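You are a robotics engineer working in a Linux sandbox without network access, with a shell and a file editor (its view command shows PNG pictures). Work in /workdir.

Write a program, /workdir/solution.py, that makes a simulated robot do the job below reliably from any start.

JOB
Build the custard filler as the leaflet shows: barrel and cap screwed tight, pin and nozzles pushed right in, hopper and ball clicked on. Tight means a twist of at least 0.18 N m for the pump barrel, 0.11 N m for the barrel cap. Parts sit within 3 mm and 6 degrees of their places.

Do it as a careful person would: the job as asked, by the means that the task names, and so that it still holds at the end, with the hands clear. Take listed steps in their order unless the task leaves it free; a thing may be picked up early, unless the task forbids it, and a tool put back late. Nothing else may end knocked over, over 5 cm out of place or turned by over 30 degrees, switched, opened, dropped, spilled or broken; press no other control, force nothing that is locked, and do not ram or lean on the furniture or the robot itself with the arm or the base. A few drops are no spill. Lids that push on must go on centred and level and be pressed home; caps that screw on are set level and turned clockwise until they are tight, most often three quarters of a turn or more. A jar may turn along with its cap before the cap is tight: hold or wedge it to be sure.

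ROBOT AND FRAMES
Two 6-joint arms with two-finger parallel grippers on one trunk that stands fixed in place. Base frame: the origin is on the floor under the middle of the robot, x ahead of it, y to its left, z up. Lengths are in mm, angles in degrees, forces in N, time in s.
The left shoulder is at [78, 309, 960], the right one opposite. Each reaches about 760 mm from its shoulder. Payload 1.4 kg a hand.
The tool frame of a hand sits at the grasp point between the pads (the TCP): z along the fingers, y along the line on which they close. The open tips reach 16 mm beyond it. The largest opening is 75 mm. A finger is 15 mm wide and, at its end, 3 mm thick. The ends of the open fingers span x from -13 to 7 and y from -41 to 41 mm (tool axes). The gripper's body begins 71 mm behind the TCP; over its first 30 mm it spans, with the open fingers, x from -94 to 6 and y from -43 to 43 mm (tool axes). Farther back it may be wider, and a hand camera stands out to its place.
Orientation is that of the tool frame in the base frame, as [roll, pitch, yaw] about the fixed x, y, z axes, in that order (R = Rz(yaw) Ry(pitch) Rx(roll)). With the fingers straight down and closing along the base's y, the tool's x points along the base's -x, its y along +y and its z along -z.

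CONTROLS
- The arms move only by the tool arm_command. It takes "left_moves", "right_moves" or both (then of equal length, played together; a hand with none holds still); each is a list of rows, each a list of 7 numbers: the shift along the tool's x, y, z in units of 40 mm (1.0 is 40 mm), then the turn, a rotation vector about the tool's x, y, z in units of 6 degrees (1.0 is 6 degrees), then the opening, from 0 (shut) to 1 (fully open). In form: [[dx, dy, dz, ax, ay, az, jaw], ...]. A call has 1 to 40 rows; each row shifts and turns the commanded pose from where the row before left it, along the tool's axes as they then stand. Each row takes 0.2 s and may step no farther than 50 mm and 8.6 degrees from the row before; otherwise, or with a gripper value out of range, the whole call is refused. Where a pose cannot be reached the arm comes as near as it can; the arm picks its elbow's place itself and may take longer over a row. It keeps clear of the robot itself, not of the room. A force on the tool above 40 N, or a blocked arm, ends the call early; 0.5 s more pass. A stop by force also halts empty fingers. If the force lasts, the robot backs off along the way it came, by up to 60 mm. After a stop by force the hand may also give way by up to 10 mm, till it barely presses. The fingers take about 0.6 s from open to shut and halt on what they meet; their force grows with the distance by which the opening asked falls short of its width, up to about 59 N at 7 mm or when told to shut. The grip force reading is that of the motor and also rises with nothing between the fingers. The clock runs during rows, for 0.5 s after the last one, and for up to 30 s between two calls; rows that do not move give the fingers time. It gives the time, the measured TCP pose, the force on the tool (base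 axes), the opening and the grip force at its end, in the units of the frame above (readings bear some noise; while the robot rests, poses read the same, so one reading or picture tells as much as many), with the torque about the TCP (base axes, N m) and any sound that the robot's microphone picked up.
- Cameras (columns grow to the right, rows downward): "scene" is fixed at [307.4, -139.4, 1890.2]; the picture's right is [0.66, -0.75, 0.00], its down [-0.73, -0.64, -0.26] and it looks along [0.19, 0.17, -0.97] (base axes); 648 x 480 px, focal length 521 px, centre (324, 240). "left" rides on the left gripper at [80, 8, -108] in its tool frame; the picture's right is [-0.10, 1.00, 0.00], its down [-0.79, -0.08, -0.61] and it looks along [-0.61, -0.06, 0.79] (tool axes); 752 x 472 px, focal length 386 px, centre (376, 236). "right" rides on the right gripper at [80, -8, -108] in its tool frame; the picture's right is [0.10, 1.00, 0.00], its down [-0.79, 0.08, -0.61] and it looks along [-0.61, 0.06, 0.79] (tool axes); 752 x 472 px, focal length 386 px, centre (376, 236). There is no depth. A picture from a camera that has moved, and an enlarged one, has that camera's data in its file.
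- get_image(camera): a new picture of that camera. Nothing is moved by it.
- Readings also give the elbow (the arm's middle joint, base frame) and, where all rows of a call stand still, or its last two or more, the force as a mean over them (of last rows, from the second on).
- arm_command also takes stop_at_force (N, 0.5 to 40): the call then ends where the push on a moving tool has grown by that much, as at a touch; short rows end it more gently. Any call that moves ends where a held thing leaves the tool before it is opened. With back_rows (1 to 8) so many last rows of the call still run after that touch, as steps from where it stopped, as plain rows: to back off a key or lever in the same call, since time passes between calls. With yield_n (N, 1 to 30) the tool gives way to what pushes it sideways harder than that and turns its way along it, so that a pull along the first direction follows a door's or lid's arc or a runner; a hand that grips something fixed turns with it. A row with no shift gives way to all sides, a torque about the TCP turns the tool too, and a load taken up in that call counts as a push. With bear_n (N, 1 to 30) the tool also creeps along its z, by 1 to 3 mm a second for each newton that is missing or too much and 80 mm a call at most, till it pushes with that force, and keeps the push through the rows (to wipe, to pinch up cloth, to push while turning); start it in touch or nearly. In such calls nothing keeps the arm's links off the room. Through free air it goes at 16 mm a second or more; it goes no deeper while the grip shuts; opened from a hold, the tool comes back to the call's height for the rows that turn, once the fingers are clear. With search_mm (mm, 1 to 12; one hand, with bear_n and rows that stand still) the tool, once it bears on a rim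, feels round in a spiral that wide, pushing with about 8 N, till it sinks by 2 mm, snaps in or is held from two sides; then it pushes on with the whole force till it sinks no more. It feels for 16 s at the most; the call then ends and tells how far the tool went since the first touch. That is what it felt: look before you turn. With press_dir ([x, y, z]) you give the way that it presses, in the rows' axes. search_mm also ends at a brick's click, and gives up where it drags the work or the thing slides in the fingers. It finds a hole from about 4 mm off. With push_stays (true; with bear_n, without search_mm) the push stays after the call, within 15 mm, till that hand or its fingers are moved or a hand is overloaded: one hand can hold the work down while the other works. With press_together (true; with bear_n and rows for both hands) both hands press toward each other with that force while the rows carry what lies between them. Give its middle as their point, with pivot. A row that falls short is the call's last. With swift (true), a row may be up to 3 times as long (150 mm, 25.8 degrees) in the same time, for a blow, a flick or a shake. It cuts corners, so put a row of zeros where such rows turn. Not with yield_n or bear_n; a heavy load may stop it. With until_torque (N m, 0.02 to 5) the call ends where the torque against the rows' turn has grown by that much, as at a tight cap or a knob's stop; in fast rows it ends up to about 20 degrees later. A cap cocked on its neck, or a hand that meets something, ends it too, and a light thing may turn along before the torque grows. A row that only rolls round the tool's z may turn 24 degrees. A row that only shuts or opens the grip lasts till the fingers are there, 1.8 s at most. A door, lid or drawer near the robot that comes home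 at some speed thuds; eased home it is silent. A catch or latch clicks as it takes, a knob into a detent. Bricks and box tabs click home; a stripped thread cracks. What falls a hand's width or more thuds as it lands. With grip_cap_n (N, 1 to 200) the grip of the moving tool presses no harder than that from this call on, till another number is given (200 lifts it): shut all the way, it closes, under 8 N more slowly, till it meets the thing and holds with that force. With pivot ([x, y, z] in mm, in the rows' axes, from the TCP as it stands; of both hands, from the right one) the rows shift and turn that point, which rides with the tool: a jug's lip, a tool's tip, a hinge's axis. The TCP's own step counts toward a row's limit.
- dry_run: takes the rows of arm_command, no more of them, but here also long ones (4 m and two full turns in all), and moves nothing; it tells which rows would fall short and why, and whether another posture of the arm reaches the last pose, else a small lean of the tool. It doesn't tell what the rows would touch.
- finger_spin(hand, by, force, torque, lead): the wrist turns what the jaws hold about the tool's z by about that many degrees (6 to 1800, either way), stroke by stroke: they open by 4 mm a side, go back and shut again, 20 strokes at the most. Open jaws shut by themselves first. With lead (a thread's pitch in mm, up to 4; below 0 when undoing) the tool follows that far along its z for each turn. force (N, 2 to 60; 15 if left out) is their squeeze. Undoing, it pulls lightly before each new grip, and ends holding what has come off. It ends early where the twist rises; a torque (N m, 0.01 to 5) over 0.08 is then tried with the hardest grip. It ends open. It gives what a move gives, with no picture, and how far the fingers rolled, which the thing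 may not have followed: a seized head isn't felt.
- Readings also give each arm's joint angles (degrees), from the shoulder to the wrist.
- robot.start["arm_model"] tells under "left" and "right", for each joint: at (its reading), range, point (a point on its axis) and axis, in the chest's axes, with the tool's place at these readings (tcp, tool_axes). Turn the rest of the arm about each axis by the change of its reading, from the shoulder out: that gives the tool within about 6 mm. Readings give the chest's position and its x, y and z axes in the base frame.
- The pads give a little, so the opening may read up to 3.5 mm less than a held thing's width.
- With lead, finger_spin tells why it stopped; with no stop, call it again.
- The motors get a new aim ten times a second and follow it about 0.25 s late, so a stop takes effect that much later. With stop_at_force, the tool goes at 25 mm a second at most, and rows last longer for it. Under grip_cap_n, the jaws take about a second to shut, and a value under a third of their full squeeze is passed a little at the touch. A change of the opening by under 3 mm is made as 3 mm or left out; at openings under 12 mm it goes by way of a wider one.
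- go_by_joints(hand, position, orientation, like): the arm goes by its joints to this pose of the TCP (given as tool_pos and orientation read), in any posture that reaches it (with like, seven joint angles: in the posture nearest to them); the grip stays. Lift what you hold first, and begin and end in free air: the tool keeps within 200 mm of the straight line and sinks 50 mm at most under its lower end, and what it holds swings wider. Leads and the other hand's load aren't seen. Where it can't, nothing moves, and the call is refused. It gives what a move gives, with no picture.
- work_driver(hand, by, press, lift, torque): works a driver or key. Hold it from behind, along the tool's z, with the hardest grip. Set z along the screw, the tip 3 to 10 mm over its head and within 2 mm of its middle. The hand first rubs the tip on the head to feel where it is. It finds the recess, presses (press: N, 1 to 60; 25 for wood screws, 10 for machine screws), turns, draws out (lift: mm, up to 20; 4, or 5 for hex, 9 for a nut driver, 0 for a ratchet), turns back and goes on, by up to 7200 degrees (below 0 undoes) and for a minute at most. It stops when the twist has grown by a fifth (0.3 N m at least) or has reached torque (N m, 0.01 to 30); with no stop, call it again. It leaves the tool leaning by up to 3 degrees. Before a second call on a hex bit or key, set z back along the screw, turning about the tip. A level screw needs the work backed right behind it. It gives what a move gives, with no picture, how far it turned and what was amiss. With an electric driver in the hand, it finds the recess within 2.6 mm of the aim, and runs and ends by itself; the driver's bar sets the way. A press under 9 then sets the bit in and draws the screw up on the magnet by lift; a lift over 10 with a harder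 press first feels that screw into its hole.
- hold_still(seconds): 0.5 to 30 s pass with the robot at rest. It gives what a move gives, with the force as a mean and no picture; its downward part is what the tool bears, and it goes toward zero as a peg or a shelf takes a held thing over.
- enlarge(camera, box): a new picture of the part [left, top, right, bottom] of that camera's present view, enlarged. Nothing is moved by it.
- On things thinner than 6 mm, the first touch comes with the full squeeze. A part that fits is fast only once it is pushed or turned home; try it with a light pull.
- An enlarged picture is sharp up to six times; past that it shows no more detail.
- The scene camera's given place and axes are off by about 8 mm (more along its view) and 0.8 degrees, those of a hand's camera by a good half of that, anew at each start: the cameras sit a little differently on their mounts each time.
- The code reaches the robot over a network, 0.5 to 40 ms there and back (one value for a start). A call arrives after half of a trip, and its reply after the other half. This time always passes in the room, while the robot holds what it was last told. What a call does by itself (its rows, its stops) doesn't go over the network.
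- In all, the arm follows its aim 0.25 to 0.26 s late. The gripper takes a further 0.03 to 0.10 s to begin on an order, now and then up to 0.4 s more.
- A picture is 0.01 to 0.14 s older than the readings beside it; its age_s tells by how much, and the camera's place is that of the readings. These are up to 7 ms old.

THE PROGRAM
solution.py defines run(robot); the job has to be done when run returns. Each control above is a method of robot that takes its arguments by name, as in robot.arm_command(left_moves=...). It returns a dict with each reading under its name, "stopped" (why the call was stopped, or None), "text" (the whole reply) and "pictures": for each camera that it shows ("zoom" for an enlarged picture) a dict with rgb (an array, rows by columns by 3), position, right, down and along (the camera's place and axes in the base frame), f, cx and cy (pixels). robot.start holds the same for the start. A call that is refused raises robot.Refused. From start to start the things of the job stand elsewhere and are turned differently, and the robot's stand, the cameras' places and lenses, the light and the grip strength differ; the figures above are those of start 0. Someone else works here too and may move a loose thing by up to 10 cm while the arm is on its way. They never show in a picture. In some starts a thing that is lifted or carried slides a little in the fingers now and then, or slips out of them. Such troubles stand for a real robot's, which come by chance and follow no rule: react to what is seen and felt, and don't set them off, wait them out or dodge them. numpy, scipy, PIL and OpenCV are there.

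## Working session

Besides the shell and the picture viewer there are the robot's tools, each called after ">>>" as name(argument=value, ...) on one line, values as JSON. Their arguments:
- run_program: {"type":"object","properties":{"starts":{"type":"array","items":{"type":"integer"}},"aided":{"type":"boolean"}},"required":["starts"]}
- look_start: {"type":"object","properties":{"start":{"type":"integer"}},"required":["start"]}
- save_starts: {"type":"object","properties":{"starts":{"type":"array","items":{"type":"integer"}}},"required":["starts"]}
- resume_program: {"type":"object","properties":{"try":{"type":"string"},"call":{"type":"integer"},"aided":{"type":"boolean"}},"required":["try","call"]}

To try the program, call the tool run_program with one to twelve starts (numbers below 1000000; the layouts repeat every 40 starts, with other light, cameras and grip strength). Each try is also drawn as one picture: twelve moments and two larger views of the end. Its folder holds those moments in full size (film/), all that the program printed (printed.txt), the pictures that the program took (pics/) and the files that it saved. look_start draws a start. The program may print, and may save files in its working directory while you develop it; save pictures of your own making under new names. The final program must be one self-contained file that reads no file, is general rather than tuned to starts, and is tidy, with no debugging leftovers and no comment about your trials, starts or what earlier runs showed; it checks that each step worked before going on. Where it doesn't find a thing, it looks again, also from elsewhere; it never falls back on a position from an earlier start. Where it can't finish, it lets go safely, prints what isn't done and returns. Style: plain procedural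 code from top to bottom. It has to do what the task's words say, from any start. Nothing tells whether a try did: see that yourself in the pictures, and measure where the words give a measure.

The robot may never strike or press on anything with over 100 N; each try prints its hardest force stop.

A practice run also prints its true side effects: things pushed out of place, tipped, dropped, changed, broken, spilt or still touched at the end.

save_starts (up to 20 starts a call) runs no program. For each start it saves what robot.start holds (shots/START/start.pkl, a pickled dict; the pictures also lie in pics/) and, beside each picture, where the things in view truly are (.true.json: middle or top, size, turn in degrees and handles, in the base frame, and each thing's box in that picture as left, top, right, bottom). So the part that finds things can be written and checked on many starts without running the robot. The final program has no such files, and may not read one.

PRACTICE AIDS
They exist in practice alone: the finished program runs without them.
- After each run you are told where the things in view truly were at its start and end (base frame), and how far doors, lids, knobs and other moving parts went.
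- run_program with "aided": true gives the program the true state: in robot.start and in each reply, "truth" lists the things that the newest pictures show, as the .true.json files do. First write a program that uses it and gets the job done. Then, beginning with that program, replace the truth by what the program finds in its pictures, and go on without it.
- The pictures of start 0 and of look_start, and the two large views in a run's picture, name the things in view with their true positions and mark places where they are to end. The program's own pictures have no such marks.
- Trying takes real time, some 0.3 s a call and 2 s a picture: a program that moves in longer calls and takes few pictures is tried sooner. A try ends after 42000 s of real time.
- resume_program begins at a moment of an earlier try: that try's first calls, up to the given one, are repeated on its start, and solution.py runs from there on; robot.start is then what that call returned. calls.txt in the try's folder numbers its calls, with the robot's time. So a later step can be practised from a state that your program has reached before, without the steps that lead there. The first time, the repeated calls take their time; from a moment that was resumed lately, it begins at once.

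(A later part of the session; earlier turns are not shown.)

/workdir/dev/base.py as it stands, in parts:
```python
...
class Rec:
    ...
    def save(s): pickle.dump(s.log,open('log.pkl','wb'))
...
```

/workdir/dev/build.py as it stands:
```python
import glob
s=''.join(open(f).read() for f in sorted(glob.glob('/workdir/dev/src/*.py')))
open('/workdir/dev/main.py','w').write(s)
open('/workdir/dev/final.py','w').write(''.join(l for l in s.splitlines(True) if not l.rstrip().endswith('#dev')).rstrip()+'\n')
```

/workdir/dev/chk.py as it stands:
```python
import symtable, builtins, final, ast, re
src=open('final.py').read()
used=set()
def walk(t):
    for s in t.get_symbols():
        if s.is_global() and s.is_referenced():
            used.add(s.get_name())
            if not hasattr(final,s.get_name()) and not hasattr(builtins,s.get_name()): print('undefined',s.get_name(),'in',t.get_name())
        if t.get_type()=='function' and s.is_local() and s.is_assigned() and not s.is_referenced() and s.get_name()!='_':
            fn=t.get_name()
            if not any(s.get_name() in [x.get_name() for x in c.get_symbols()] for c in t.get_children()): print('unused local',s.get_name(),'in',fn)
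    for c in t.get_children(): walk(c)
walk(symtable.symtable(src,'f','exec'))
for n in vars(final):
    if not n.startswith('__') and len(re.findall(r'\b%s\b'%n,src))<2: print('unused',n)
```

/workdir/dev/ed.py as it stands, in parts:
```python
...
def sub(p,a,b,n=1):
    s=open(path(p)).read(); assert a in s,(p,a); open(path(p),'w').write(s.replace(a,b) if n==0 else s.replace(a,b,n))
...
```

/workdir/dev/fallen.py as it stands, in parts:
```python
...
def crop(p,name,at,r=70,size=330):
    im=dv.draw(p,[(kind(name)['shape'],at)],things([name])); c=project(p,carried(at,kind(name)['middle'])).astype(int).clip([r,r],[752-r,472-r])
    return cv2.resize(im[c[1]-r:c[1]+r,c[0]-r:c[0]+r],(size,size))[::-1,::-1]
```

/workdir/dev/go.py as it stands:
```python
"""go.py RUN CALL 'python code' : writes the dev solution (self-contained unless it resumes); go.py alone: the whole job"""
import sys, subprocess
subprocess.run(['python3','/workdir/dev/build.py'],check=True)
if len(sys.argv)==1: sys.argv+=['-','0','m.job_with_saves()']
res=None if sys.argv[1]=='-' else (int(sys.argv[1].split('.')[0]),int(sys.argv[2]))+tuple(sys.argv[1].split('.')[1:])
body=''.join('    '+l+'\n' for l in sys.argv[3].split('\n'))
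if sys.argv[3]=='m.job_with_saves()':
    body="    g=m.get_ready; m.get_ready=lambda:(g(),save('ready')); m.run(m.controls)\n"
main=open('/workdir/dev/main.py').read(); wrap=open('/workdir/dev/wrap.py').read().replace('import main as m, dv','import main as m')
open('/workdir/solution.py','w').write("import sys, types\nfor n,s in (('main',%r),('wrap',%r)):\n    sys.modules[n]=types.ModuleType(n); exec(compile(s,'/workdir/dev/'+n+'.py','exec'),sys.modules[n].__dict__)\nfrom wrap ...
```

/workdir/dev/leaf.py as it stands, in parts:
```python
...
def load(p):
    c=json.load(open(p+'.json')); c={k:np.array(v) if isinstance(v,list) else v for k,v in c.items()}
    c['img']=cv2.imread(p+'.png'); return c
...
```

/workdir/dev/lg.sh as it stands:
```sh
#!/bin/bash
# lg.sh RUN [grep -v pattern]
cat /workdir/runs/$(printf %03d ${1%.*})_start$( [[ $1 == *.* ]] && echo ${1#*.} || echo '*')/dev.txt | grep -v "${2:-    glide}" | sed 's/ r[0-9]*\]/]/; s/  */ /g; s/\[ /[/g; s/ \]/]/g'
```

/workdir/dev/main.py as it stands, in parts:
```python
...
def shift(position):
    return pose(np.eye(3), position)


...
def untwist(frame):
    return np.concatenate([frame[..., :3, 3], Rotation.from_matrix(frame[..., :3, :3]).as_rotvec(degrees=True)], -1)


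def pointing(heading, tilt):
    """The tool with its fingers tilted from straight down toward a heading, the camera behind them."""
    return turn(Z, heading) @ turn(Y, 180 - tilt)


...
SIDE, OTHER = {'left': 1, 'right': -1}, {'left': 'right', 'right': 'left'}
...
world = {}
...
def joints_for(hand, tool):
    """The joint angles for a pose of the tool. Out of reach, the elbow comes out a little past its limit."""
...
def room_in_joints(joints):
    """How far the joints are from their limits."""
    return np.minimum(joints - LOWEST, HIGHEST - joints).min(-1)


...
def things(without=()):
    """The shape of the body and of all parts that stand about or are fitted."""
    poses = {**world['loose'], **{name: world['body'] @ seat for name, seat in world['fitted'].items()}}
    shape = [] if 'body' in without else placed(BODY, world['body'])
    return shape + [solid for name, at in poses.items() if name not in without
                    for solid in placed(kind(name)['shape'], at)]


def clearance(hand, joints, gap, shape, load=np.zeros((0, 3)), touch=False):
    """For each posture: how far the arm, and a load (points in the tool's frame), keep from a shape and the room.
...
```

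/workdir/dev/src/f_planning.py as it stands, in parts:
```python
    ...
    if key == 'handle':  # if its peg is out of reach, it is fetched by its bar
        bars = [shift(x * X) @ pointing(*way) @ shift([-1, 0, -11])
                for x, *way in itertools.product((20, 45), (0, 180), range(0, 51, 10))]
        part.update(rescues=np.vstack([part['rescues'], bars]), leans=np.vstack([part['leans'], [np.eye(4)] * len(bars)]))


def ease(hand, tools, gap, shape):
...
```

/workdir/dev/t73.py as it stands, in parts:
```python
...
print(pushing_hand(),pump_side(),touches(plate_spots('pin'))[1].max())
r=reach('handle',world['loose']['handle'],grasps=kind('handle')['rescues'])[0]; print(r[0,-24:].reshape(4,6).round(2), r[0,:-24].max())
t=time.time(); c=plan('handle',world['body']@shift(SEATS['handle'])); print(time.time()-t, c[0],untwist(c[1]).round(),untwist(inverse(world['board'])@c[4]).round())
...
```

```bash
cd /workdir/dev; sed -n 330,660p src/g_handling.py
```

```text
        if short_of(hand, name) > back + 4:
            rock(hand, name, 3.5)
            if short_of(hand, name) > back + 4:
                return


def hold_body(hand, name):
    """Bears down on the body with one hand, while the other stays with the part that it is about to push."""
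    other = arms[OTHER[hand]]
    other['stays'] = arm_shape(OTHER[hand], other['joints'] + other['offsets'], other['gap'])
    tools, eases = touches(plate_spots(name))
    if eases.max() <= 0:
        raise Trouble('there is no room for the %s hand on the body' % hand)
    worths = eases - np.abs(tools[:, 0, 3] - SEATS[name][0]) / 400 - length(tools[:, :2, 2]) / 5
    tool = world['body'] @ tools[worths.argmax()]
    open_jaw(hand, 0)
    travel(hand, shift(30 * Z) @ tool)
    glide(hand, shift(-6 * Z) @ tool, 35)
    moves = levers(hand, tool[:3, 3])[0]
    give = length(np.degrees(moves[:, 2]) / 1000 / STIFFNESS @ moves)  # mm for each newton
    forces = np.outer(np.linspace(2, min(30, STRAIN / give), 10), -Z)
    push(hand, tool_of(hand), carried(tool_of(hand), FINGER_CORNER), forces)
    log('holding', give, untwist(inverse(tool) @ tool_of(hand)).round(1), arms[hand]['force'])  #dev


def release_body(hand):
    relax(hand)
    glide(hand, shift(30 * Z) @ tool_of(hand))
    travel(hand, HOME)
    arms[OTHER[hand]]['stays'] = []


def lead_of(hand):
    """How far the fingertips are ahead of the shoulder of the pin or nozzle that they hold."""
    return carried(inverse(arms[hand]['grip']), FINGERTIP)[1]


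def press(hand, name):
    """Pushes the held part on until it snaps in, stops at its seat, or is held too far ahead to go farther.

    The force only rises while the part hardly moves. Gives how far from its seat the part was last seen.
    """
    arm, part, snaps, seat = arms[hand], kind(name), world['snaps'], carried(world['body'], SEATS[name])
    force, left, harder, plain = 12 if name == 'ball' else 4, short_of(hand, name), False, part['fit'] == 'push'
    for _ in range(16):
        if plain:
            rock(hand, name, force)
        else:
            push(hand, tool_before(hand, name, short_of(hand, name)), held_pose(hand)[:3, 3],
                 np.outer(force - np.array([3, 2, 1, 0, 0, 0]), way_of(name)))
        if world['snaps'] > snaps:
            world['clicked'].add(name)
            break
        look(hand, name)
        left, last = short_of(hand, name), left
        log('PUSH', round(force), misfit(hand, name).round(1), arms[hand]['force'], round(raised(hand, force, 99))); truth(name)  #dev
        if left < -8 or length(carried(world['body'], SEATS[name]) - seat) > 20 or not arm['aim_known']:
            raise Trouble('the body gives way as the %s is pushed' % name)
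        stopped = last - left < 1 and (left < 1 or left < 5.5 and harder and force > 15)
        if plain and (stopped or left < 0.45 * part['entry'] and lead_of(hand) > -6.5):
            break
        harder = not plain or last - left < 4 and left > 1
        force = raised(hand, force, 4 * harder)
    else:
        raise Trouble('the %s does not go home' % name)
    relax(hand)
    return left


def centre(hand, name, tolerance):
    """Moves the held part by sight until it is within a tolerance, along each of the body's axes, of its seat."""
    lead = np.zeros(3)
    for _ in range(6):
        look(hand, name)
        error = SEATS[name] - carried(inverse(world['body']), held_pose(hand)[:3, 3])
        log('centre', error.round(1))  #dev
        if np.all(np.abs(error) < tolerance):
            return
        lead = 0.7 * lead + error * (np.abs(error) > tolerance) * 0.8
        glide(hand, shift(world['body'][:3, :3] @ (error + lead)) @ tool_of(hand), 25)


def see_seated(hand, name):
    """Measures where a part that has been let go sits: at its seat, on the way in or cocked. Gives that pose in the
    body's frame, or None."""
    part, close, best = kind(name), look(hand, name, 2), (None, 0)
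    blockers, along = placed(BODY, world['body']) + assembly(name), np.abs(part['way'])
    guesses = [(part['drop'] * bool(part['tight']) / 2, np.eye(4), [*(1.5 + 1.5 * along), 2, 2, 1])]
    for axis in (0 * X, X, -X, Y, -Y):
        guesses.append((part['entry'] / 2, turn(axis, 17), [*(3 + part['entry'] / 3 * along), 7, 7, 3]))
    for k, (back, cocked, spread) in enumerate(guesses):
        guess = world['body'] @ seat_of(name) @ shift(-back * part['way']) @ cocked
        result = fit([close], part['shape'], guess, guess @ shift(part['middle']), spread, blockers)
        best = result if result[1] > best[1] + 0.06 else best
        if best[1] > (0.6 if k > 1 else 0.5):
            break
    log('SEATED', name, round(best[1], 2), best[1] and untwist(inverse(world['body'] @ shift(SEATS[name])) @ best[0]).round(1), best[1] and verr(name, inverse(world['body']) @ best[0]))  #dev
    return inverse(world['body']) @ best[0] if best[1] > 0.38 else None


def reach_down(hand, name, tools, merits, gap):
    """Comes down with open fingers to the best of some poses at a part's seat. Gives that pose."""
    ups = Z - tools[:, 2, 1:2] * tools[:, :3, 1]  # square to the line on which the fingers close
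    ways = shift((ups / length(ups)[:, None])[:, None] * [[0], [30], [42]]) @ tools[:, None]
    eases = ease(hand, world['body'] @ ways[:, ::2], gap, things([name]))
    if eases.max() <= 0:
        raise Trouble('there is no room for the hand at the %s' % name)
    tool, near, far = ways[np.argmax(np.where(eases > 0, eases + 5 * eases.clip(0, 0.4) + merits, -99))]
    open_jaw(hand, gap)
    come_near(hand, name, far)
    settle(hand, world['body'] @ near)
    look(hand, name)
    descend(hand, world['body'] @ tool)
    return world['body'] @ tool


def push_ring(hand, name, high):
    """Pushes a ring that hangs cocked on its boss down, with a finger on each side and both toward its high side."""
    ways = np.array([pointing(heading, tilt) for heading in range(0, 360, 10) for tilt in (6, 18, 30, 42)])
    across = np.cross(ways[:, :3, 1], Z)
    spots = SEATS[name] + Z + 7 * np.clip(2 * across @ high, -1, 1)[:, None] * across
    merits = 2 * np.abs(ways[:, :3, 1] @ high) - ways[:, 2, 2]
    tool = reach_down(hand, name, shift(spots) @ ways @ shift(-FINGER_CORNER), merits, 39)
    glide(hand, shift(14 * world['body'][:3, :3] @ high - 8 * Z) @ tool_of(hand), 25)
    log('ring push', high.round(1), pretty(inverse(world['body']) @ tool_of(hand)), carried(inverse(world['body'] @ shift(SEATS[name])) @ tool_of(hand), FINGER_CORNER).round(1))  #dev
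    glide(hand, shift(35 * Z) @ tool)


def retake_ring(hand, name, high):
    """Takes a ring that is hooked on the top of its boss up again, by its high side."""
    part = kind(name)
    level = shift(SEATS[name] + (part['drop'] + 1) * Z - 2 * high)
    tools = (level @ part['turns'][:, None] @ part['grasps']).reshape(-1, 4, 4)
    merits = ((tools @ [*FINGERTIP, 1])[:, :3] - level[:3, 3]) @ high / 4 - tools[:, 2, 2]
    tool = reach_down(hand, name, tools, merits, 24)
    if grasp(hand, name, world['body'] @ level, tool, part['squeeze']):
        del world['fitted'][name]
    else:
        open_jaw(hand, 24)
    glide(hand, shift(20 * Z) @ tool)


def take_in_hole(hand, name):
    """Takes a pin or nozzle that sticks in its hole far back, so that the fingers will not meet the body."""
    part = kind(name)
    at = shift(SEATS[name] + (carried(inverse(world['body']), world['loose'][name][:3, 3]) - SEATS[name]) * Y)
    holds = np.array([grasp_at((0, -10.5, -9), 90, tilt, False) for tilt in range(10, part['steepest'] + 1, 4)])
    tools = (at @ part['turns'][:, None] @ holds).reshape(-1, 4, 4)
    roomy = ease(hand, world['body'] @ tools[:, None], part['width'], helper_aside(name)[0]) > 0
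    tool = reach_down(hand, name, tools, 2 * roomy + tools[:, 1, 2] - np.abs(tools[:, 2, 1]), part['width'] + 18)
    del world['loose'][name]
    if not grasp(hand, name, world['body'] @ at, tool, part['squeeze']):
        open_jaw(hand, part['width'] + 18)
        glide(hand, shift(30 * Z) @ tool)
        world['fitted'][name] = at
        check_seat(hand, name)
        raise Trouble('the %s cannot be taken in its hole' % name)


def sits_well(name, at):
    """Whether a pose in the body's frame is as near to a part's seat as it need be for the work to go on."""
    part = kind(name)
    error = untwist(inverse(shift(SEATS[name])) @ at)
    lateral, back = length(np.cross(error[:3], part['way'])), -error[:3] @ part['way']
    slant = length(error[3:] if part['axis'] is None else np.cross(error[3:], part['axis']))
    most = LEEWAYS.get(name, (4, 3.6, 7) if part['fit'] == 'push' else (4, 3.5, 5))
    return np.all(np.array([lateral, abs(back) - 7 * bool(part['tight']), slant]) < most)


def inspect(hand, name, here):
    """How a part that has been let go sits, seen from here or from elsewhere: its pose in the body's frame, or None."""
    seen, seat = None, carried(world['body'], SEATS[name] + kind(name)['middle'])
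    for view in (None, (190, 30), (190, 20, 30), (190, 40, -30))[not here:]:
        tool = view and viewpoint(hand, seat, *view)
        if tool is not None:
            open_jaw(hand, 75)
            travel(hand, tool)
        elif view:
            continue
        at = see_seated(hand, name)
        if at is not None and (sits_well(name, at) or seen is not None and length(at[:3, 3] - seen[:3, 3]) < 2):
            return at
        seen = seen if at is None else at
    return seen


def check_seat(hand, name, here=True):
    """Makes sure that a part that has been let go sits in its seat. One that does not is counted as loose again."""
    at = inspect(hand, name, here)
    for pushes in range(8 * name.startswith('ring')):
        if at is None or sits_well(name, at) or length(at[:2, 3] - SEATS[name][:2]) > 10:
            break
        high = -at[:3, 2] * [1, 1, 0] / (length(at[:2, 2]) + 1e-6)
        if pushes >= 3 and at[2, 3] + 18 * length(at[:2, 2]) > SEATS[name][2] + 17.5:
            retake_ring(hand, name, high)
        else:
            push_ring(hand, name, high)
        if arms[hand]['held'] or pushes == 7:
            raise Trouble('the %s hangs on its boss' % name)
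        at = inspect(hand, name, True)
    if at is not None and sits_well(name, at):
        world['fitted'][name] = at
        return
    del world['fitted'][name]
    if at is None:
        find_again(name, carried(world['body'], SEATS[name]))
    else:
        world['loose'][name] = world['body'] @ at
    raise Trouble('the %s does not sit right' % name)


def bring(name):
    """Takes a part up, unless a hand has it already, and steers it into the mouth of its seat. Gives that hand."""
    hand = next((hand for hand in SIDE if arms[hand]['held'] == name), None)
    if hand is None and kind(name)['fit'] == 'push' and name in world['loose'] and inside(name, world['loose'][name]):
        hand = pushing_hand()
        take_in_hole(hand, name)
    for _ in range(6 * (hand is None)):
        hand, place = pick(name)
        if place is None:
            break
        set_down(hand, place)
    if not arms[hand]['held']:
        raise Trouble('no grasp takes the %s to its seat' % name)
    if not entered(hand, name):
        come_near(hand, name, inverse(world['body']) @ tool_before(hand, name, kind(name)['entry'] + 20))
        enter(hand, name)
    save('entered ' + name)  #dev
    return hand


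def push_home(hand, name):
    """Pushes the held pin or nozzle right in, while the other hand holds the body.

    Fingers that may have met the body before that take it anew, farther back.
    """
    for tries in range(3):
        if tries:
            world['loose'][name] = held_pose(hand)
            let_go(hand, way_of(name))
            take_in_hole(hand, name)
        left = short_of(hand, name)
        if left > 0.45 * kind(name)['entry'] or lead_of(hand) < -6.5:
            if plate_spots(name):
                hold_body(OTHER[hand], name)
            left = press(hand, name)
            if plate_spots(name):
                release_body(OTHER[hand])
            if left < 1.2 or lead_of(hand) < -10:
                return


def put_in(name):
    """Puts a part into its seat and lets go of it."""
    hand, part = bring(name), kind(name)
    if part['fit'] == 'push':
        push_home(hand, name)
    else:
        feed(hand, name)
    if part['fit'] == 'loose' and short_of(hand, name) > part['drop'] + 6:
        raise Trouble('the %s sticks on its way in' % name)
    if part['fit'] == 'snap' and name not in world['clicked']:
        press(hand, name)
    world['fitted'][name] = shift(SEATS[name])
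    if name in TOLERANCES:
        centre(hand, name, TOLERANCES[name])
    let_go(hand, way_of(name))
    if name != 'ball':
        check_seat(hand, name)


# ---------------------------------------------------------------- screwing

def stroke(hand, name, holds, squeeze, readings):
    """Grips a fitted part at the first hold, turns it through the others and lets go.

    Gives the highest twist read, or -1 if the fingers missed the part.
    """
    arm, torque = arms[hand], 0
    at = world['body'] @ shift([*SEATS[name][:2], world['fitted'][name][2, 3]])
    glide(hand, at @ holds[0], 40)
    if not grasp(hand, name, at, at @ holds[0], squeeze):
        open_jaw(hand, kind(name)['width'] + 16)
        return -1
    for stretch in np.array_split(holds[1:], readings):
        reply = follow(hand, joints_for(hand, shift(-3 * Z) @ at @ stretch))
        torque = max(torque, arm['torque'][2] + np.cross(tool_of(hand)[:3, 3] - at[:3, 3], arm['force'])[2] / 1000)
        log('stroke', round(squeeze), len(holds), 'twist %.2f' % torque, arm['gap'], untwist(inverse(at @ stretch[-1]) @ tool_of(hand)).round(1), arm['force'], arm['torque'])  #dev
        if reply['stopped']:
            break
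    open_jaw(hand, kind(name)['width'] + 16)
    set_aim(hand, resting(hand))  # the aim drifts in long turns
    follow(hand, joints_for(hand, at @ holds[::-1]))
    return torque


def screw(name):
    """Turns a part down its thread in long strokes with a grip that slips at the end, then tight in short firm ones."""
    part, (hand, holds) = kind(name), plan_strokes(name)
    middle = holds[len(holds) // 2 - 2:][:5]
    open_jaw(hand, part['width'] + 16)
    come_near(hand, name, world['fitted'][name] @ shift(20 * Z) @ holds[len(holds) // 2])
    follow(hand, joints_for(hand, world['body'] @ world['fitted'][name] @ shift(5 * Z) @ holds[len(holds) // 2::-1]))
    turned, firm, torque, height, last, more = 0, 0, 0, part['drop'], np.inf, 0
    for _ in range(30):
        at = see_seated(hand, name)
        seen = at is not None and length(at[:2, 3] - SEATS[name][:2]) < 7
        if seen:
            world['fitted'][name], height = at, at[2, 3] - SEATS[name][2]
        if firm >= 2 or torque < 0 and not seen:
            break
        stalled = height < 0.4 or height > last - 0.01 * len(holds)
        if torque > part['tight'] + 0.04 or stalled and (turned > 600 or height < 1.5):
            torque, last = stroke(hand, name, middle, 8 + 85 * part['tight'] + more, len(middle) - 1), np.inf
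            firm = firm + 1 if torque > part['tight'] + 0.12 else 0
            more = min(more + 2.5 * (firm == 0 and torque > part['tight'] - 0.02), 40 * part['tight'])
        else:
            torque, last = stroke(hand, name, holds, 75 * part['tight'], 1), height
            turned, firm = turned + 6 * (len(holds) - 1), 0
    glide(hand, shift(30 * Z) @ tool_of(hand))
    if firm < 2 or height > 2.5:
        if height > part['drop'] - 1:  # it has not caught its thread
            world['loose'][name] = world['body'] @ world['fitted'].pop(name)
        raise Trouble('the %s does not screw tight' % name)
```

```bash
cd /workdir/dev; python3 go.py >/dev/null; cat > t74.py <<'EOF'
import pickle,dv,st,numpy as np,main as m,time,wrap
from main import *
m.pretty=wrap.pretty
st.load('93.70',974); world['body']=world['board']
at=world['loose']['handle']
print(untwist(at).round(), untwist(world['board']).round())
print({k:v[:3,3].round() for k,v in world['loose'].items()})
shape=things(['handle'])
for hand in SIDE:
  for x in (0,10,20,45,70,118.3):
    for heading in range(0,360,30):
        row=[]
        for tilt in (0,20,30,40,50,60,70):
            tool=at@shift([x,0,0 if x<100 else 16])@pointing(heading,tilt)@shift([-1,0,-11])
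            tools=shift(np.outer([0,45],Z))@tool
            j=joints_for(hand,tools)
            room=np.minimum((room_in_joints(j) - 2) / 18, (j[..., 2] - 22) / 45).min(-1)
            c=clearance(hand,j,33,shape,touch=True).min() if room>0 else np.nan
            row.append('%5.2f/%4.0f'%(max(room,-9),c))
        if any('nan' not in r for r in row): print(hand,x,heading,' '.join(row))
EOF
python3 t74.py; sed -n 1,140p src/d_arm.py
```

```text
[670. 264. 773.   0.   0. -44.] [385. 423. 753.   0.   0. -45.]
{'hopper': array([159., 749., 757.]), 'lid': array([266., 640., 751.]), 'tray': array([608., 328., 754.]), 'handle': array([670., 264., 773.]), 'ball': array([636., 183., 752.]), 'pin': array([562.,  97., 774.]), 'nozzle 1': array([528., 173., 773.]), 'nozzle 2': array([478., 225., 773.])}
left 0 0 -0.27/ nan -0.27/ nan -0.27/ nan  0.38/  16  0.86/  -5  1.16/ -16  1.35/ -42
left 0 30 -0.27/ nan -0.27/ nan -0.27/ nan  0.86/  18  1.27/  10  1.56/ -16  1.72/ -42
left 0 60 -0.27/ nan -0.27/ nan -0.27/ nan  0.80/  17  1.21/   6  1.50/ -16  1.66/ -42
left 0 90 -0.27/ nan -0.27/ nan -0.27/ nan -0.27/ nan  0.59/   6  0.93/ -16  1.14/ -42
left 10 0 -0.27/ nan -0.27/ nan -0.27/ nan  0.00/  16  0.78/  -9  1.10/ -25  1.30/ -42
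left 10 30 -0.27/ nan -0.27/ nan -0.27/ nan  0.77/  25  1.21/  10  1.50/ -16  1.67/ -42
left 10 60 -0.27/ nan -0.27/ nan -0.27/ nan  0.69/  13  1.14/  -2  1.43/ -16  1.60/ -42
left 10 90 -0.27/ nan -0.27/ nan -0.27/ nan -0.27/ nan  0.43/   4  0.81/ -16  1.05/ -42
left 20 0 -0.27/ nan -0.27/ nan -0.27/ nan -0.27/ nan  0.70/  -9  1.04/ -34  1.24/ -42
left 20 30 -0.27/ nan -0.27/ nan -0.27/ nan  0.67/  30  1.14/  10  1.44/ -16  1.61/ -42
left 20 60 -0.27/ nan -0.27/ nan -0.27/ nan  0.56/  11  1.05/ -10  1.36/ -16  1.54/ -42
left 20 90 -0.27/ nan -0.27/ nan -0.27/ nan -0.27/ nan  0.02/  -4  0.69/ -16  0.95/ -42
left 45 0 -0.27/ nan -0.27/ nan -0.27/ nan -0.27/ nan  0.41/  -9  0.86/ -34  1.09/ -42
left 45 30 -0.27/ nan -0.27/ nan -0.27/ nan  0.28/  30  0.94/  10  1.28/ -16  1.47/ -42
left 45 60 -0.27/ nan -0.27/ nan -0.27/ nan -0.27/ nan  0.81/ -14  1.17/ -16  1.36/ -42
left 45 90 -0.27/ nan -0.27/ nan -0.27/ nan -0.27/ nan -0.27/ nan  0.08/ -16  0.64/ -42
left 70 0 -0.27/ nan -0.27/ nan -0.27/ nan -0.27/ nan -0.27/ nan  0.63/ -34  0.91/ -42
left 70 30 -0.27/ nan -0.27/ nan -0.27/ nan -0.27/ nan  0.69/  10  1.10/ -16  1.31/ -42
left 70 60 -0.27/ nan -0.27/ nan -0.27/ nan -0.27/ nan  0.49/   4  0.94/ -16  1.17/ -42
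left 118.3 0 -0.27/ nan -0.27/ nan -0.27/ nan -0.27/ nan -0.27/ nan -0.27/ nan  0.42/ -26
left 118.3 30 -0.27/ nan -0.27/ nan -0.27/ nan -0.27/ nan -0.27/ nan  0.60/   0  0.94/ -26
left 118.3 60 -0.27/ nan -0.27/ nan -0.27/ nan -0.27/ nan -0.27/ nan  0.05/  -3  0.70/ -26
# ---------------------------------------------------------------- the robot and the room

SIDE, OTHER = {'left': 1, 'right': -1}, {'left': 'right', 'right': 'left'}
LOWEST, HIGHEST = np.array([[-148, -88, 29, -88, 2, -118], [173, 118, 175, 88, 178, 118]])
FOREARM, CROOK = np.hypot(245, 60), np.degrees(np.arctan2(60, 245))
STIFFNESS = np.radians([80, 80, 80, 10, 10, 10])  # N m for each degree that a joint is short of its aim
FRICTION_LAG = np.array([0.27, 0.85, 0.55, 0.5, 0.4, 0.45])
STRAIN = 172  # an aim much farther than this from the tool counts as a blocked arm
BACKLASH = np.array([0.17, 0, 0, 0, 0.12, 0])
HOME = np.array([-20, -8, 100, 80, 90, 0.0])
STAND = [box(-90, 155, -436, 436, 793, 865), box(-90, 190, -420, 420, 825, 895),
         tube(30, 0, 895, 1900, shift([-20, 0, 0])), *[tube(55, 0, 895, 1050, shift([60, y, 0])) for y in (-300, 300)]]

KNUCKLE = [(7.9, 0, -13), (7.9, 6.4, -13), (-29.5, 0, -12), (-29.5, 3, -13)]
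HEEL = [(8.7, 0, -56), (8.7, 24, -56), (-39, 0, -27), (-39, 24, -56)]
FINGER = [KNUCKLE + [(7.2, 0, 15.5), (7.2, 2.2, 14.2), (-4.7, 0, 16.5), (-4, 2.2, 15.5)],
          KNUCKLE + HEEL + [(8.7, 18, -42.6)], HEEL + [(-94, 0, -43), (-94, 0, -56), (-94, 24, -56)]]
FINGERS = {side: [hull(np.array(piece) * [1, side, 1]) for piece in FINGER] for side in (1, -1)}
PALM = box(-95, 9, -62, 62, -101, -55)
FINGER_POINTS = np.unique(np.vstack([outline(FINGERS[1][:1], Z, 8)[0], outline(FINGERS[1][1:], Z, 22)[0],
                                     *FINGER]).round(), axis=0)
HAND_BALLS = np.array([(x, y, -83, 14) for x in range(-82, 0, 19) for y in (-31, -10, 10, 31)]
                      + [(-44, 0, -120, 44), (-44, 0, -166, 44)]
                      + [(85, 0, -114, 26), (55, 0, -128, 16), (25, 0, -138, 16)])
FINGER_EDGES = [[(7.22, 2.11, 14.13), (7.88, 6.34, -12.82), (8.67, 17.89, -42.58)],
                [(-4.7, -0.11, 16.44), (-16.85, -0.15, 2.89), (-28.4, 0.45, -11.04), (-38.96, 0.57, -26.72)],
                [(7.22, 2.11, 14.13), (6.76, 0, 15.3), (-4.7, -0.11, 16.44)]]

# What the program knows. world: the poses of the body and the board, of the loose parts, and (in the body's frame)
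# of the fitted ones. arms: each arm's aim, readings and calibration, and what it holds.
controls = None
world = {}
arms = {}


def links(hand, joints):
    """The frames that the six joints carry, and last the tool's; the joints' axes are in joint_axes."""
    joints = np.asarray(joints, float) - [0, 0, 90, 0, 90, 0]
    origins = [(60, 300 * SIDE[hand], 960), (20, 0, 0), (0, 0, 264), (245, 0, 60), (74, 0, 0), (0, 0, 0)]
    frames = [np.eye(4)]
    for k, (origin, axis) in enumerate(zip(origins, joint_axes(hand))):
        frames.append(frames[-1] @ shift(origin) @ turn(axis, joints[..., k]))
    return frames[1:] + [frames[-1] @ shift([166.3, 0, -44]) @ turn(Y, 90)]


def joint_axes(hand):
    return [-SIDE[hand] * Z, Y, Y, Y, SIDE[hand] * Z, -SIDE[hand] * X]


def joints_for(hand, tool):
    """The joint angles for a pose of the tool. Out of reach, the elbow comes out a little past its limit."""
    side = SIDE[hand]
    x, y, z, position = np.moveaxis(tool[..., :3, :], -1, 0)
    wrist = position - 166.3 * z - 44 * x - [60, 300 * side, 960]
    heading = np.arctan2(wrist[..., 1], wrist[..., 0])
    ahead = np.stack([np.cos(heading), np.sin(heading), 0 * heading], -1)
    pitch = np.arctan2((z * ahead).sum(-1), z[..., 2]) % (2 * np.pi)
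    yaw = np.arcsin(np.cross(ahead, z)[..., 2].clip(-1, 1))
    out, up = length(wrist[..., :2]) - 20 - 74 * np.sin(pitch), wrist[..., 2] - 74 * np.cos(pitch)
    elbow = np.arccos(((out ** 2 + up ** 2 - 264 ** 2 - FOREARM ** 2) / (2 * 264 * FOREARM)).clip(-1, 0.977))
    shoulder = np.arctan2(out, up) - np.arctan2(FOREARM * np.sin(elbow), 264 + FOREARM * np.cos(elbow))
    top = np.sin(pitch)[..., None] * Z - np.cos(pitch)[..., None] * ahead
    roll = np.arctan2((top * y).sum(-1), -(top * x).sum(-1))
    angles = [-side * heading, shoulder, elbow, pitch - shoulder - elbow, side * yaw, -side * roll]
    return np.degrees(np.stack(angles, -1)) + [0, 0, CROOK, -CROOK, 90, 0]


def room_in_joints(joints):
    """How far the joints are from their limits."""
    return np.minimum(joints - LOWEST, HIGHEST - joints).min(-1)


def tool_of(hand):
    return links(hand, arms[hand]['joints'] + arms[hand]['offsets'])[-1]


def hand_shape(gap):
    return [PALM] + [solid for side in (1, -1) for solid in placed(FINGERS[side], shift([0, side * gap / 2, 0]))]


def arm_balls(frames):
    """The middles and radii of balls that cover the forearm, the wrist and the hand without its fingers."""
    balls = [(2, (245 * k / 6, 0, 60 * k / 6, 42)) for k in range(7)] + [(3, (35, 0, 50, 40)), (3, (74, 0, 62, 40))]
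    balls += [(6, ball) for ball in HAND_BALLS]
    middles = np.stack([frames[k][..., :3, :] @ [*ball[:3], 1] for k, ball in balls], -2)
    return middles, np.array([ball[3] for _, ball in balls])


def arm_shape(hand, joints, gap, margin=0):
    """The shape of a forearm and its hand."""
    frames = links(hand, joints)
    balls = [placed([sphere(radius + margin, radius + margin)], shift(middle - (radius + margin) * Z))[0]
             for middle, radius in zip(*arm_balls(frames))]
    return balls + placed(hand_shape(gap), frames[6])


def things(without=()):
    """The shape of the body and of all parts that stand about or are fitted."""
    poses = {**world['loose'], **{name: world['body'] @ seat for name, seat in world['fitted'].items()}}
    shape = [] if 'body' in without else placed(BODY, world['body'])
    return shape + [solid for name, at in poses.items() if name not in without
                    for solid in placed(kind(name)['shape'], at)]


def clearance(hand, joints, gap, shape, load=np.zeros((0, 3)), touch=False):
    """For each posture: how far the arm, and a load (points in the tool's frame), keep from a shape and the room.

    Fingertips that are to touch something only count when they go into it.
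    """
    frames = links(hand, joints)
    fingers = FINGER_POINTS + [0, gap / 2, 0]
    local, (middles, radii) = np.vstack([fingers, fingers * [1, -1, 1], load]), arm_balls(frames)
    points = np.hstack([middles, local @ frames[6][:, :3, :3].transpose(0, 2, 1) + frames[6][:, None, :3, 3]])
    other_arm = arms[OTHER[hand]]['stays'] or [box(-100, 300, *np.sort(-SIDE[hand] * np.array([220, 460])), 915, 1350)]
    on_board = carried(inverse(world['board']), points)
    leaflet = np.maximum(180 + 0.3 * on_board[..., 2] - on_board[..., 1], on_board[..., 2] - 300)
    gaps = np.minimum.reduce([distance(shape + world['unseen'] + STAND, points, 80), on_board[..., 2], leaflet,
                              distance(other_arm, points, 100) - 20])
    tips = np.r_[0 * radii, local[:, 2] >= 0] * touch
    return (gaps + tips * (18 + 3 * gaps) - np.r_[radii, np.zeros(len(local))]).min(1)


# ---------------------------------------------------------------- moving
# The joints are springs with friction. Each move therefore aims a little past its goal, by the lag that the joint
# last showed in that direction, and a push is made by aiming as far past the contact as the force takes.

def note(reply):
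    """Takes in the readings of a reply."""
    world['snaps'] += 'snap' in str(reply.get('heard'))
    for hand, arm in arms.items():
        rotation = Rotation.from_euler('xyz', reply[hand + '_orientation'], degrees=True).as_matrix()
        angles = np.delete(reply[hand + '_joint angles'], 2)
        # The pose reading is finer than the angle readings, except where the elbow is almost straight.
        errors = untwist(inverse(links(hand, angles + np.eye(7, 6))[-1]) @ pose(rotation, reply[hand + '_tool_pos']))
        errors *= [0.4, 0.4, 0.4, 1, 1, 1]
        slopes = errors[6] - errors[:6]
        arm['read'] = angles + np.linalg.solve(slopes @ slopes.T + np.eye(6), slopes @ errors[6])
        arm['joints'] = np.clip(arm.get('joints', arm['read']), arm['read'] - BACKLASH, arm['read'] + BACKLASH)
        arm['gap'] = reply[hand + '_finger_gap']
        arm['force'] = np.array(reply.get(hand + '_mean force') or reply[hand + '_force'])
```

```bash
cd /workdir/dev; ls ../runs/093_start70 | head -40; ls ../runs/093_start70/film
```

```text
calls.txt
dev.txt
film
film.png
fits.pkl
log.pkl
my
pics
printed.txt
solution.py
state_1005.pkl
state_1016.pkl
state_1027.pkl
state_1038.pkl
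state_213.pkl
state_241.pkl
state_294.pkl
state_300.pkl
state_340.pkl
state_346.pkl
state_378.pkl
state_384.pkl
state_472.pkl
state_479.pkl
state_514.pkl
state_520.pkl
state_664.pkl
state_697.pkl
state_703.pkl
state_744.pkl
state_752.pkl
state_76.pkl
state_785.pkl
state_792.pkl
state_936.pkl
state_966.pkl
state_974.pkl
state_983.pkl
state_994.pkl
00_0s.png
01_39s.png
02_92s.png
03_176s.png
04_244s.png
05_386s.png
06_534s.png
07_826s.png
08_964s.png
09_1130s.png
10_1396s.png
11_1566s.png
```

```bash
cd /workdir/dev; ls ../runs/093_start70/pics | head -12; ./lg.sh 93.70 cat | grep -v "fit \|runup\|trim\|glide" | head -60 | cut -c1-220
```

```text
000_left.json
000_left.png
000_right.json
000_right.png
000_scene.json
000_scene.png
003_scene.json
003_scene.png
004_zoom.json
004_zoom.png
010_left.json
010_left.png
[4 3s] find_body () 0.69 [373.9 417.9 738.9 0. 0. -44.2]
[71 101s] search ('hopper',) 0.79 [-389.6 72.3 4.2 0. 0. 0.]
[71 101s] search ('lid',) 0.77 [-237.1 69.6 -1.3 0. 0. 0.]
[71 101s] search ('tray',) 0.91 [225.5 88.9 1.6 0. 0. 0.6]
[71 101s] search ('handle',) 0.77 [314.6 86.7 20.3 0. 0. 0.4]
[71 101s] search ('cap',) 0.91 [-310.4 -37.2 1.6 0. 0. 0.]
[71 101s] search ('ball',) 0.89 [347.4 5. -1. 0. 0. 0.]
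[71 101s] search ('ring 1',) 0.89 [-410.4 -128.9 10.5 0. 0. 0.]
[71 101s] search ('ring 2',) 0.84 [-322.5 -131.1 7.4 0. 0. 0.]
[71 101s] search ('collar',) 0.89 [268.9 3.9 0.4 0. 0. 0.]
[71 101s] search ('cone 1',) 0.72 [-2.468e+02 -1.309e+02 1.000e-01 0.000e+00 0.000e+00 0.000e+00]
[71 101s] search ('cone 2',) 0.52 [-1.861e+02 -1.303e+02 -1.000e-01 0.000e+00 0.000e+00 0.000e+00]
[71 101s] search ('pin',) 0.68 [3.551e+02 -1.077e+02 2.160e+01 0.000e+00 0.000e+00 -1.000e-01]
[71 101s] search ('nozzle 1',) 0.81 [277.2 -77.8 20.8 0. 0. 0.3]
[71 101s] search ('nozzle 2',) 0.72 [205.5 -76.4 20. 0. 0. 0.3]
[71 101s] search ('piston',) 0.80 [-217.5 -39.7 -1.3 0. 0. 0.]
[71 101s] search ('spring',) 0.78 [195.6 6.9 -0.5 0. 0. 0.]
[71 101s] search ('barrel',) 0.73 [-403.3 -36.3 1.5 0. 0. 0.]
[71 101s] search ('cone 2',) 0.00 None
[71 101s] search ('cone 2',) 0.00 None
[76 134s] search ('cone 2',) 0.87 [-188.4 -130.9 2.2 -1. 1.5 -0.]
[76 134s] search ('cone 2',) 0.00 None
[76 134s] candidate cone 2 2 0.87 [np.float64(0.87)]
[76 134s] STATE ready
[81 153s] look ring 1 
[87 158s] look ring 1 
[95 166s] look ring 1 
[95 166s] room 7 0 [35. 33.] [-5.5 6.3 2.6 0.5 1.2 -1.3] [-3.04 -7.21 -19.63] 2.8 14.8
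[99 169s] look ring 1 
[99 169s] room 6.0 0 [31.7 33.] [-7.1 9.6 2.2 0.5 1.1 -2.4] [-1.94 -6.31 -19.06] 2.4 12.5
[103 172s] look ring 1 
[103 172s] room 5.8 0 [30.4 32.9] [-7.7 10.9 2.2 0.6 1.1 -2.9] [-1.42 -5.98 -19.14] 2.5 11.6
[107 176s] look ring 1 
[107 176s] room 6.7 0 [27. 32.3] [-9.6 14.8 2.1 0.6 1.1 -3.8] [-2.13 -7. -20.03] 2.5 12.5
[111 179s] look ring 1 
[111 179s] room 6.1 0 [24.4 31.4] [-11.1 17.3 2.2 0.6 1.1 -4.4] [-2.01 -6.09 -19.23] 2.7 11.3
[115 182s] look ring 1 
[115 182s] room 7 1 [26.7 30.9] [-10.5 14.4 2.7 0.1 1.4 -3.4] [4.45 -4.96 -19.7] 3.4 25.4
[119 185s] look ring 1 
[119 185s] room 7.5 1 [26.9 30.8] [-10.5 12. 2.9 -0.3 1.4 -3.3] [5.53 -4.88 -19.97] 3.3 28.5
[123 188s] look ring 1 
[123 188s] room 8.8 1 [27.4 26.5] [-12.6 7.7 2.4 -0.4 1.2 -1.7] [5.23 -4.49 -19.14] 3.0 33.4
[127 191s] look ring 1 
[127 191s] room 8.3 1 [27.3 25.7] [-13. 6.6 2.7 -0.5 1.2 -1.5] [6.07 -4.53 -19.04] 3.3 32.1
[131 194s] look ring 1 
[131 194s] room 9.6 1 [27.6 25.1] [-13.2 5.8 2.7 -0.6 1.2 -1.1] [6.47 -5.78 -19.23] 3.4 34.3
[135 198s] look ring 1 
[135 198s] room 10.7 1 [27.7 23.5] [-14. 4.5 2.4 -0.6 1.1 -0.6] [8.91 -4.52 -19.16] 2.9 35.6
[139 201s] look ring 1 
[139 201s] room 11.5 1 [28. 22.6] [-14.3 4.1 2.3 -0.6 1. -0.2] [9.17 -5.17 -19.05] 2.8 35.5
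[143 204s] look ring 1 
[143 204s] room 12.6 1 [27.5 19.9] [-15.9 1.9 2.3 -0.7 0.9 0.6] [8.39 -6.6 -19.25] 3.0 36
[147 207s] look ring 1 
[147 207s] room 7 0 [18.5 17.6] [-21.4 9.4 1.6 0.4 1. -1.7] [-2.85 -4.32 -17.98] 3.5 15.9
[151 210s] look ring 1 
[151 210s] room 6.0 0 [14.2 17.6] [-23.4 14.1 1.7 0.6 0.9 -3.2] [-3.67 -4.86 -18.93] 3.8 12.5
[155 213s] look ring 1 
[155 213s] room 5.2 0 [10.7 17.5] [-25. 16.8 1.7 0.5 0.9 -4.3] [-2.48 -4.76 -19.73] 4.1 10.9
[159 216s] look ring 1 
[159 216s] room 5.2 0 [8.3 17.3] [-26.1 18.7 1.8 0.6 1. -5.1] [-1.93 -4. -18.92] 4.3 10.4
```

View /workdir/runs/093_start70/film/11_1566s.png

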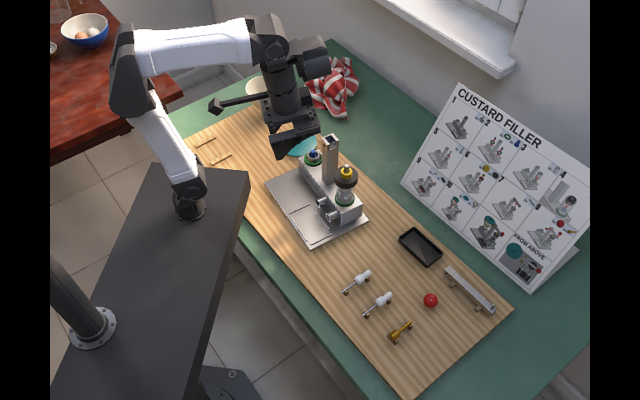

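```bash
cd /workdir/dev; grep -n "cradles" src/*.py | cut -c1-200; python3 - <<'EOF'
from PIL import Image
im=Image.open('/workdir/runs/093_start70/film/11_1566s.png'); print(im.size)
im.crop((400,220,540,340)).resize((840,720),Image.LANCZOS).save('/workdir/view/m.png')
EOF
```

```text
src/e_looking.py:284:    world.update(cameras=controls.start['pictures'], loose={}, fitted={}, unseen=[], cradles=[], snaps=0, clicked=set())
src/e_looking.py:315:    world['cradles'] = things(['body'] + [name for name in SEATS if not kind(name)['rest']])
src/f_planning.py:189:    taken, cradles = (placed(shape, inverse(world['board'])) for shape in (things([name]), world['cradles']))
src/f_planning.py:193:        return np.min([distance(taken, skins) - 15, distance(cradles, skins) - 28,
(640, 400)
```

View /workdir/view/m.png

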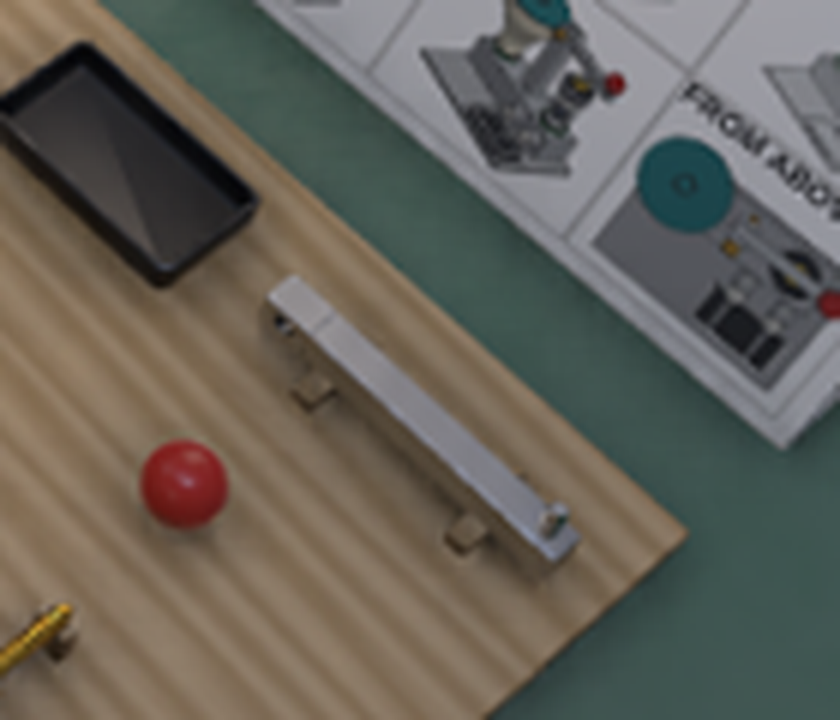

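```bash
cd /workdir/dev; python3 - <<'EOF'
from ed import sub
sub('f_planning.py',"""        bars = [shift(x * X) @ pointing(*way) @ shift([-1, 0, -11])
                for x, *way in itertools.product((20, 45), (0, 180), range(0, 51, 10))]
        part.update(rescues=np.vstack([part['rescues'], bars]), leans=np.vstack([part['leans'], [np.eye(4)] * len(bars)]))
""","""        bars = [shift(x * X) @ pointing(*way) @ shift([-1, 0, -11])
                for x, *way in itertools.product((0, 55), (0, 180), range(12, 53, 10))]
        part['rescues'] = np.vstack([part['rescues'], bars])
        part['leans'] = np.vstack([part['leans'], [np.eye(4)] * len(bars)])
""")
EOF
sed -i 's/r\[0,-24:\].reshape(4,6)/r[0,-20:].reshape(4,5)/; s/r\[0,:-24\]/r[0,:-20]/' t73.py; python3 go.py >/dev/null; time python3 t73.py
```

```text
left right 0.26417536301940675
[[-1.   -1.   -1.    0.54 -1.  ]
 [-1.   -1.   -1.   -1.   -1.  ]
 [-1.   -1.   -1.   -1.   -1.  ]
 [-1.   -1.   -1.   -1.   -1.  ]] -1.0
  rescue handle 0 0.57 [np.int64(0), np.int64(57)] [ -0.  100.    7.7   0.    0.    0. ]
1.6610004901885986 left [ -7.   0.   9.   0. 138.   0.] [ -0. 100.   8.   0.   0.   0.]
  grasp pin left tilt 22 0.9 True
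pin 0 ('left', True)
  grasp ball left tilt 38 3.19 True
ball 0 ('left', True)
  grasp tray left tilt 22 1.62 True
tray 0 ('left', True)
  grasp nozzle 1 left tilt 46 3.1 True
nozzle 1 1 ('left', True)
  grasp nozzle 2 left tilt 46 3.24 True
nozzle 2 1 ('left', True)
  grasp hopper left tilt 22 3.39 True
hopper 1 ('left', True)
  grasp lid left tilt 22 3.42 True
lid 0 ('left', True)
  grasp hopper left tilt 62 0.35 False
8.969517469406128 left [ 51.   7. 107. -89.  89.  54.] [[-0.62 -0.13  0.78]
 [-0.76  0.36 -0.54]
 [-0.21 -0.92 -0.32]] [-360.   40.    0.    0.    0.    0.]
real	0m15.463s
user	0m23.685s
sys	0m0.816s
```

```bash
cd /workdir/dev; python3 - <<'EOF'
import pickle,glob,json,numpy as np
out=[]
for s in range(40):
    fs=glob.glob('/workdir/shots/%d/pics/*scene*.true.json'%s)+glob.glob('/workdir/shots/%d/*scene*.true.json'%s)
    if not fs: print(s,'none'); continue
    d=json.load(open(fs[0]))
    if s==0: print(str(d)[:300])
    L=d if isinstance(d,list) else d.get('things',d)
    for t in L:
        if isinstance(t,dict) and 'body' in t.get('name',''):
            out.append((s,t))
print(out[0])
EOF
python3 build.py; awk 'length>120' final.py; python3 chk.py; python3 go.py
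```

```text
{'time_s': 0.0, 'things': [{'name': 'filler body', 'centre': [510.0, 40.0, 855.0], 'size': [245.0, 170.0, 206.0], 'yaw': -91.0, 'tilt': 0, 'foot_top_z': [752.0, 958.0], 'box': [260, 190, 393, 320]}, {'name': 'valve cone', 'centre': [428.0, 288.0, 764.0], 'size': [20.0, 20.0, 25.0], 'yaw': -91.0, 'ti
20 none
21 none
22 none
23 none
24 none
25 none
26 none
27 none
28 none
29 none
30 none
31 none
32 none
33 none
34 none
35 none
36 none
37 none
38 none
39 none
(0, {'name': 'filler body', 'centre': [510.0, 40.0, 855.0], 'size': [245.0, 170.0, 206.0], 'yaw': -91.0, 'tilt': 0, 'foot_top_z': [752.0, 958.0], 'box': [260, 190, 393, 320]})
undefined x in top
undefined y in top
undefined k in top
undefined z in top
undefined tilt in top
undefined side in top
undefined piece in top
undefined way in top
undefined pad in top
undefined lean in top
unused local across in outline
unused local angle in outline
unused local smooth in gradients
unused local xx in edge_maps
unused local xy in edge_maps
unused local yy in edge_maps
unused local across in edge_maps
unused local shares in confirm
unused local step in search
unused local views in get_ready
unused local room in reach
```

```bash
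cd /workdir/dev; python3 - <<'EOF'
import glob,json,numpy as np,re
for s in range(20):
    fs=glob.glob('/workdir/shots/%d/pics/*scene*.true.json'%s)+glob.glob('/workdir/shots/%d/*scene*.true.json'%s)
    t=[t for t in json.load(open(fs[0]))['things'] if 'body' in t['name']][0]
    c=np.array(t['centre'][:2]); a=np.radians(t['yaw']); ex=np.array([np.cos(a),np.sin(a)]); ey=np.array([-ex[1],ex[0]])
    o=c-2.5*ex+45*ey; side=1 if ex[1]>0 else -1
    print(s,o.round(),t['yaw'],side,round(np.linalg.norm(o-[60,300*side])), end=' | ')
EOF
echo; for f in ../runs/0[89]*/dev.txt; do echo -n "$(basename $(dirname $f)) "; grep -m1 "find_body" $f | sed 's/.*() //'; done | sort -u -t_ -k2 | tail -30
```

```text
0 [555.  42.] -91.0 -1 602 | 1 [559.  34.] -91.0 -1 600 | 2 [557.  39.] -92.0 -1 602 | 3 [552.  40.] -91.0 -1 598 | 4 [ 425. -362.] -137.0 -1 370 | 5 [558.  44.] -92.0 -1 605 | 6 [538.  45.] -89.0 -1 590 | 7 [557. -58.] -90.0 -1 553 | 8 [555.  36.] -90.0 -1 598 | 9 [545.  37.] -89.0 -1 591 | 10 [506. -13.] -91.0 -1 530 | 11 [559.  36.] -89.0 -1 602 | 12 [509. -15.] -91.0 -1 532 | 13 [549.  48.] -89.0 -1 600 | 14 [559. -48.] -89.0 -1 559 | 15 [541.  30.] -91.0 -1 583 | 16 [555.  36.] -91.0 -1 598 | 17 [ 410. -358.] -135.0 -1 354 | 18 [549.  37.] -89.0 -1 594 | 19 [504.  83.] -89.0 -1 587 | 
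093_start110 0.64 [370.2 401.1 730.9   0.    0.  -45.2]
083_start20 0.66 [546.9  22.3 746.5  -0.   -0.  -90.7]
082_start21 0.68 [545.9  27.6 749.9   0.    0.  -89.3]
082_start22 0.22 [ 582.5 -114.4  748.8   -0.    -0.  -135.5]
082_start23 0.71 [551.2  37.3 731.5  -0.   -0.  -90.8]
083_start23 0.71 [551.3  37.2 731.3  -0.   -0.  -90.8]
082_start24 0.23 [476.4 -56.8 774.9   0.    0.   46.6]
083_start24 0.23 [489.5 -40.1 799.1   0.    0.   46.4]
084_start24 085_start57 086_start44 087_start57 088_start62 0.69 [ 415.3 -356.3  721.    -0.    -0.  -135.6]
082_start25 0.71 [565.1  18.3 746.7  -0.   -0.  -92.6]
082_start26 0.67 [583.4  38.3 749.7   0.    0.  -89.2]
082_start27 0.66 [493.6  94.7 737.1   0.    0.  -89.9]
080_start57 081_start44 082_start20 0.66 [547.   22.3 746.3  -0.   -0.  -90.8]
088_start64 0.24 [ 540.4 -152.3  774.4   -0.    -0.  -134.8]
093_start70 0.69 [373.9 417.9 738.9   0.    0.  -44.2]
089_start80 0.71 [560.6  51.9 756.8  -0.   -0.  -90.8]
089_start82 0.70 [546.1  22.6 742.   -0.   -0.  -92. ]
089_start83 0.65 [551.   39.7 744.4  -0.   -0.  -91.8]
088_start84 0.26 [ 485.6   92.   820.    -0.    -0.  -134.7]
090_start85 0.68 [568.4  32.6 757.   -0.   -0.  -91.9]
090_start87 0.72 [552.7 -47.4 758.4   0.    0.  -89.4]
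090_start88 0.71 [555.5  31.4 751.3  -0.   -0.  -90.2]
090_start89 0.71 [533.9  28.  740.9   0.    0.  -88.8]
091_start90 0.67 [525.2 -23.6 760.3  -0.   -0.  -91. ]
091_start91 0.70 [542.7  34.9 754.4   0.    0.  -89.2]
091_start92 0.25 [ 755.6 -385.8  754.1    0.     0.    86.2]
093_start94 0.68 [561.9 -67.6 753.2   0.    0.  -88.7]
088_start97 0.27 [373.8 111.5 776.8   0.    0.   44.9]
093_start99 0.61 [501.4  83.6 761.5   0.    0.  -88.5]
```

```bash
cd /workdir/dev; cp -r src src_v23; python3 go.py; tail -5 ../solution.py
```

```text
from wrap import log
def job():
    g=m.get_ready; m.get_ready=lambda:(g(),save('ready')); m.run(m.controls)
def run(robot):
    begin(robot,None); guarded(job)
```

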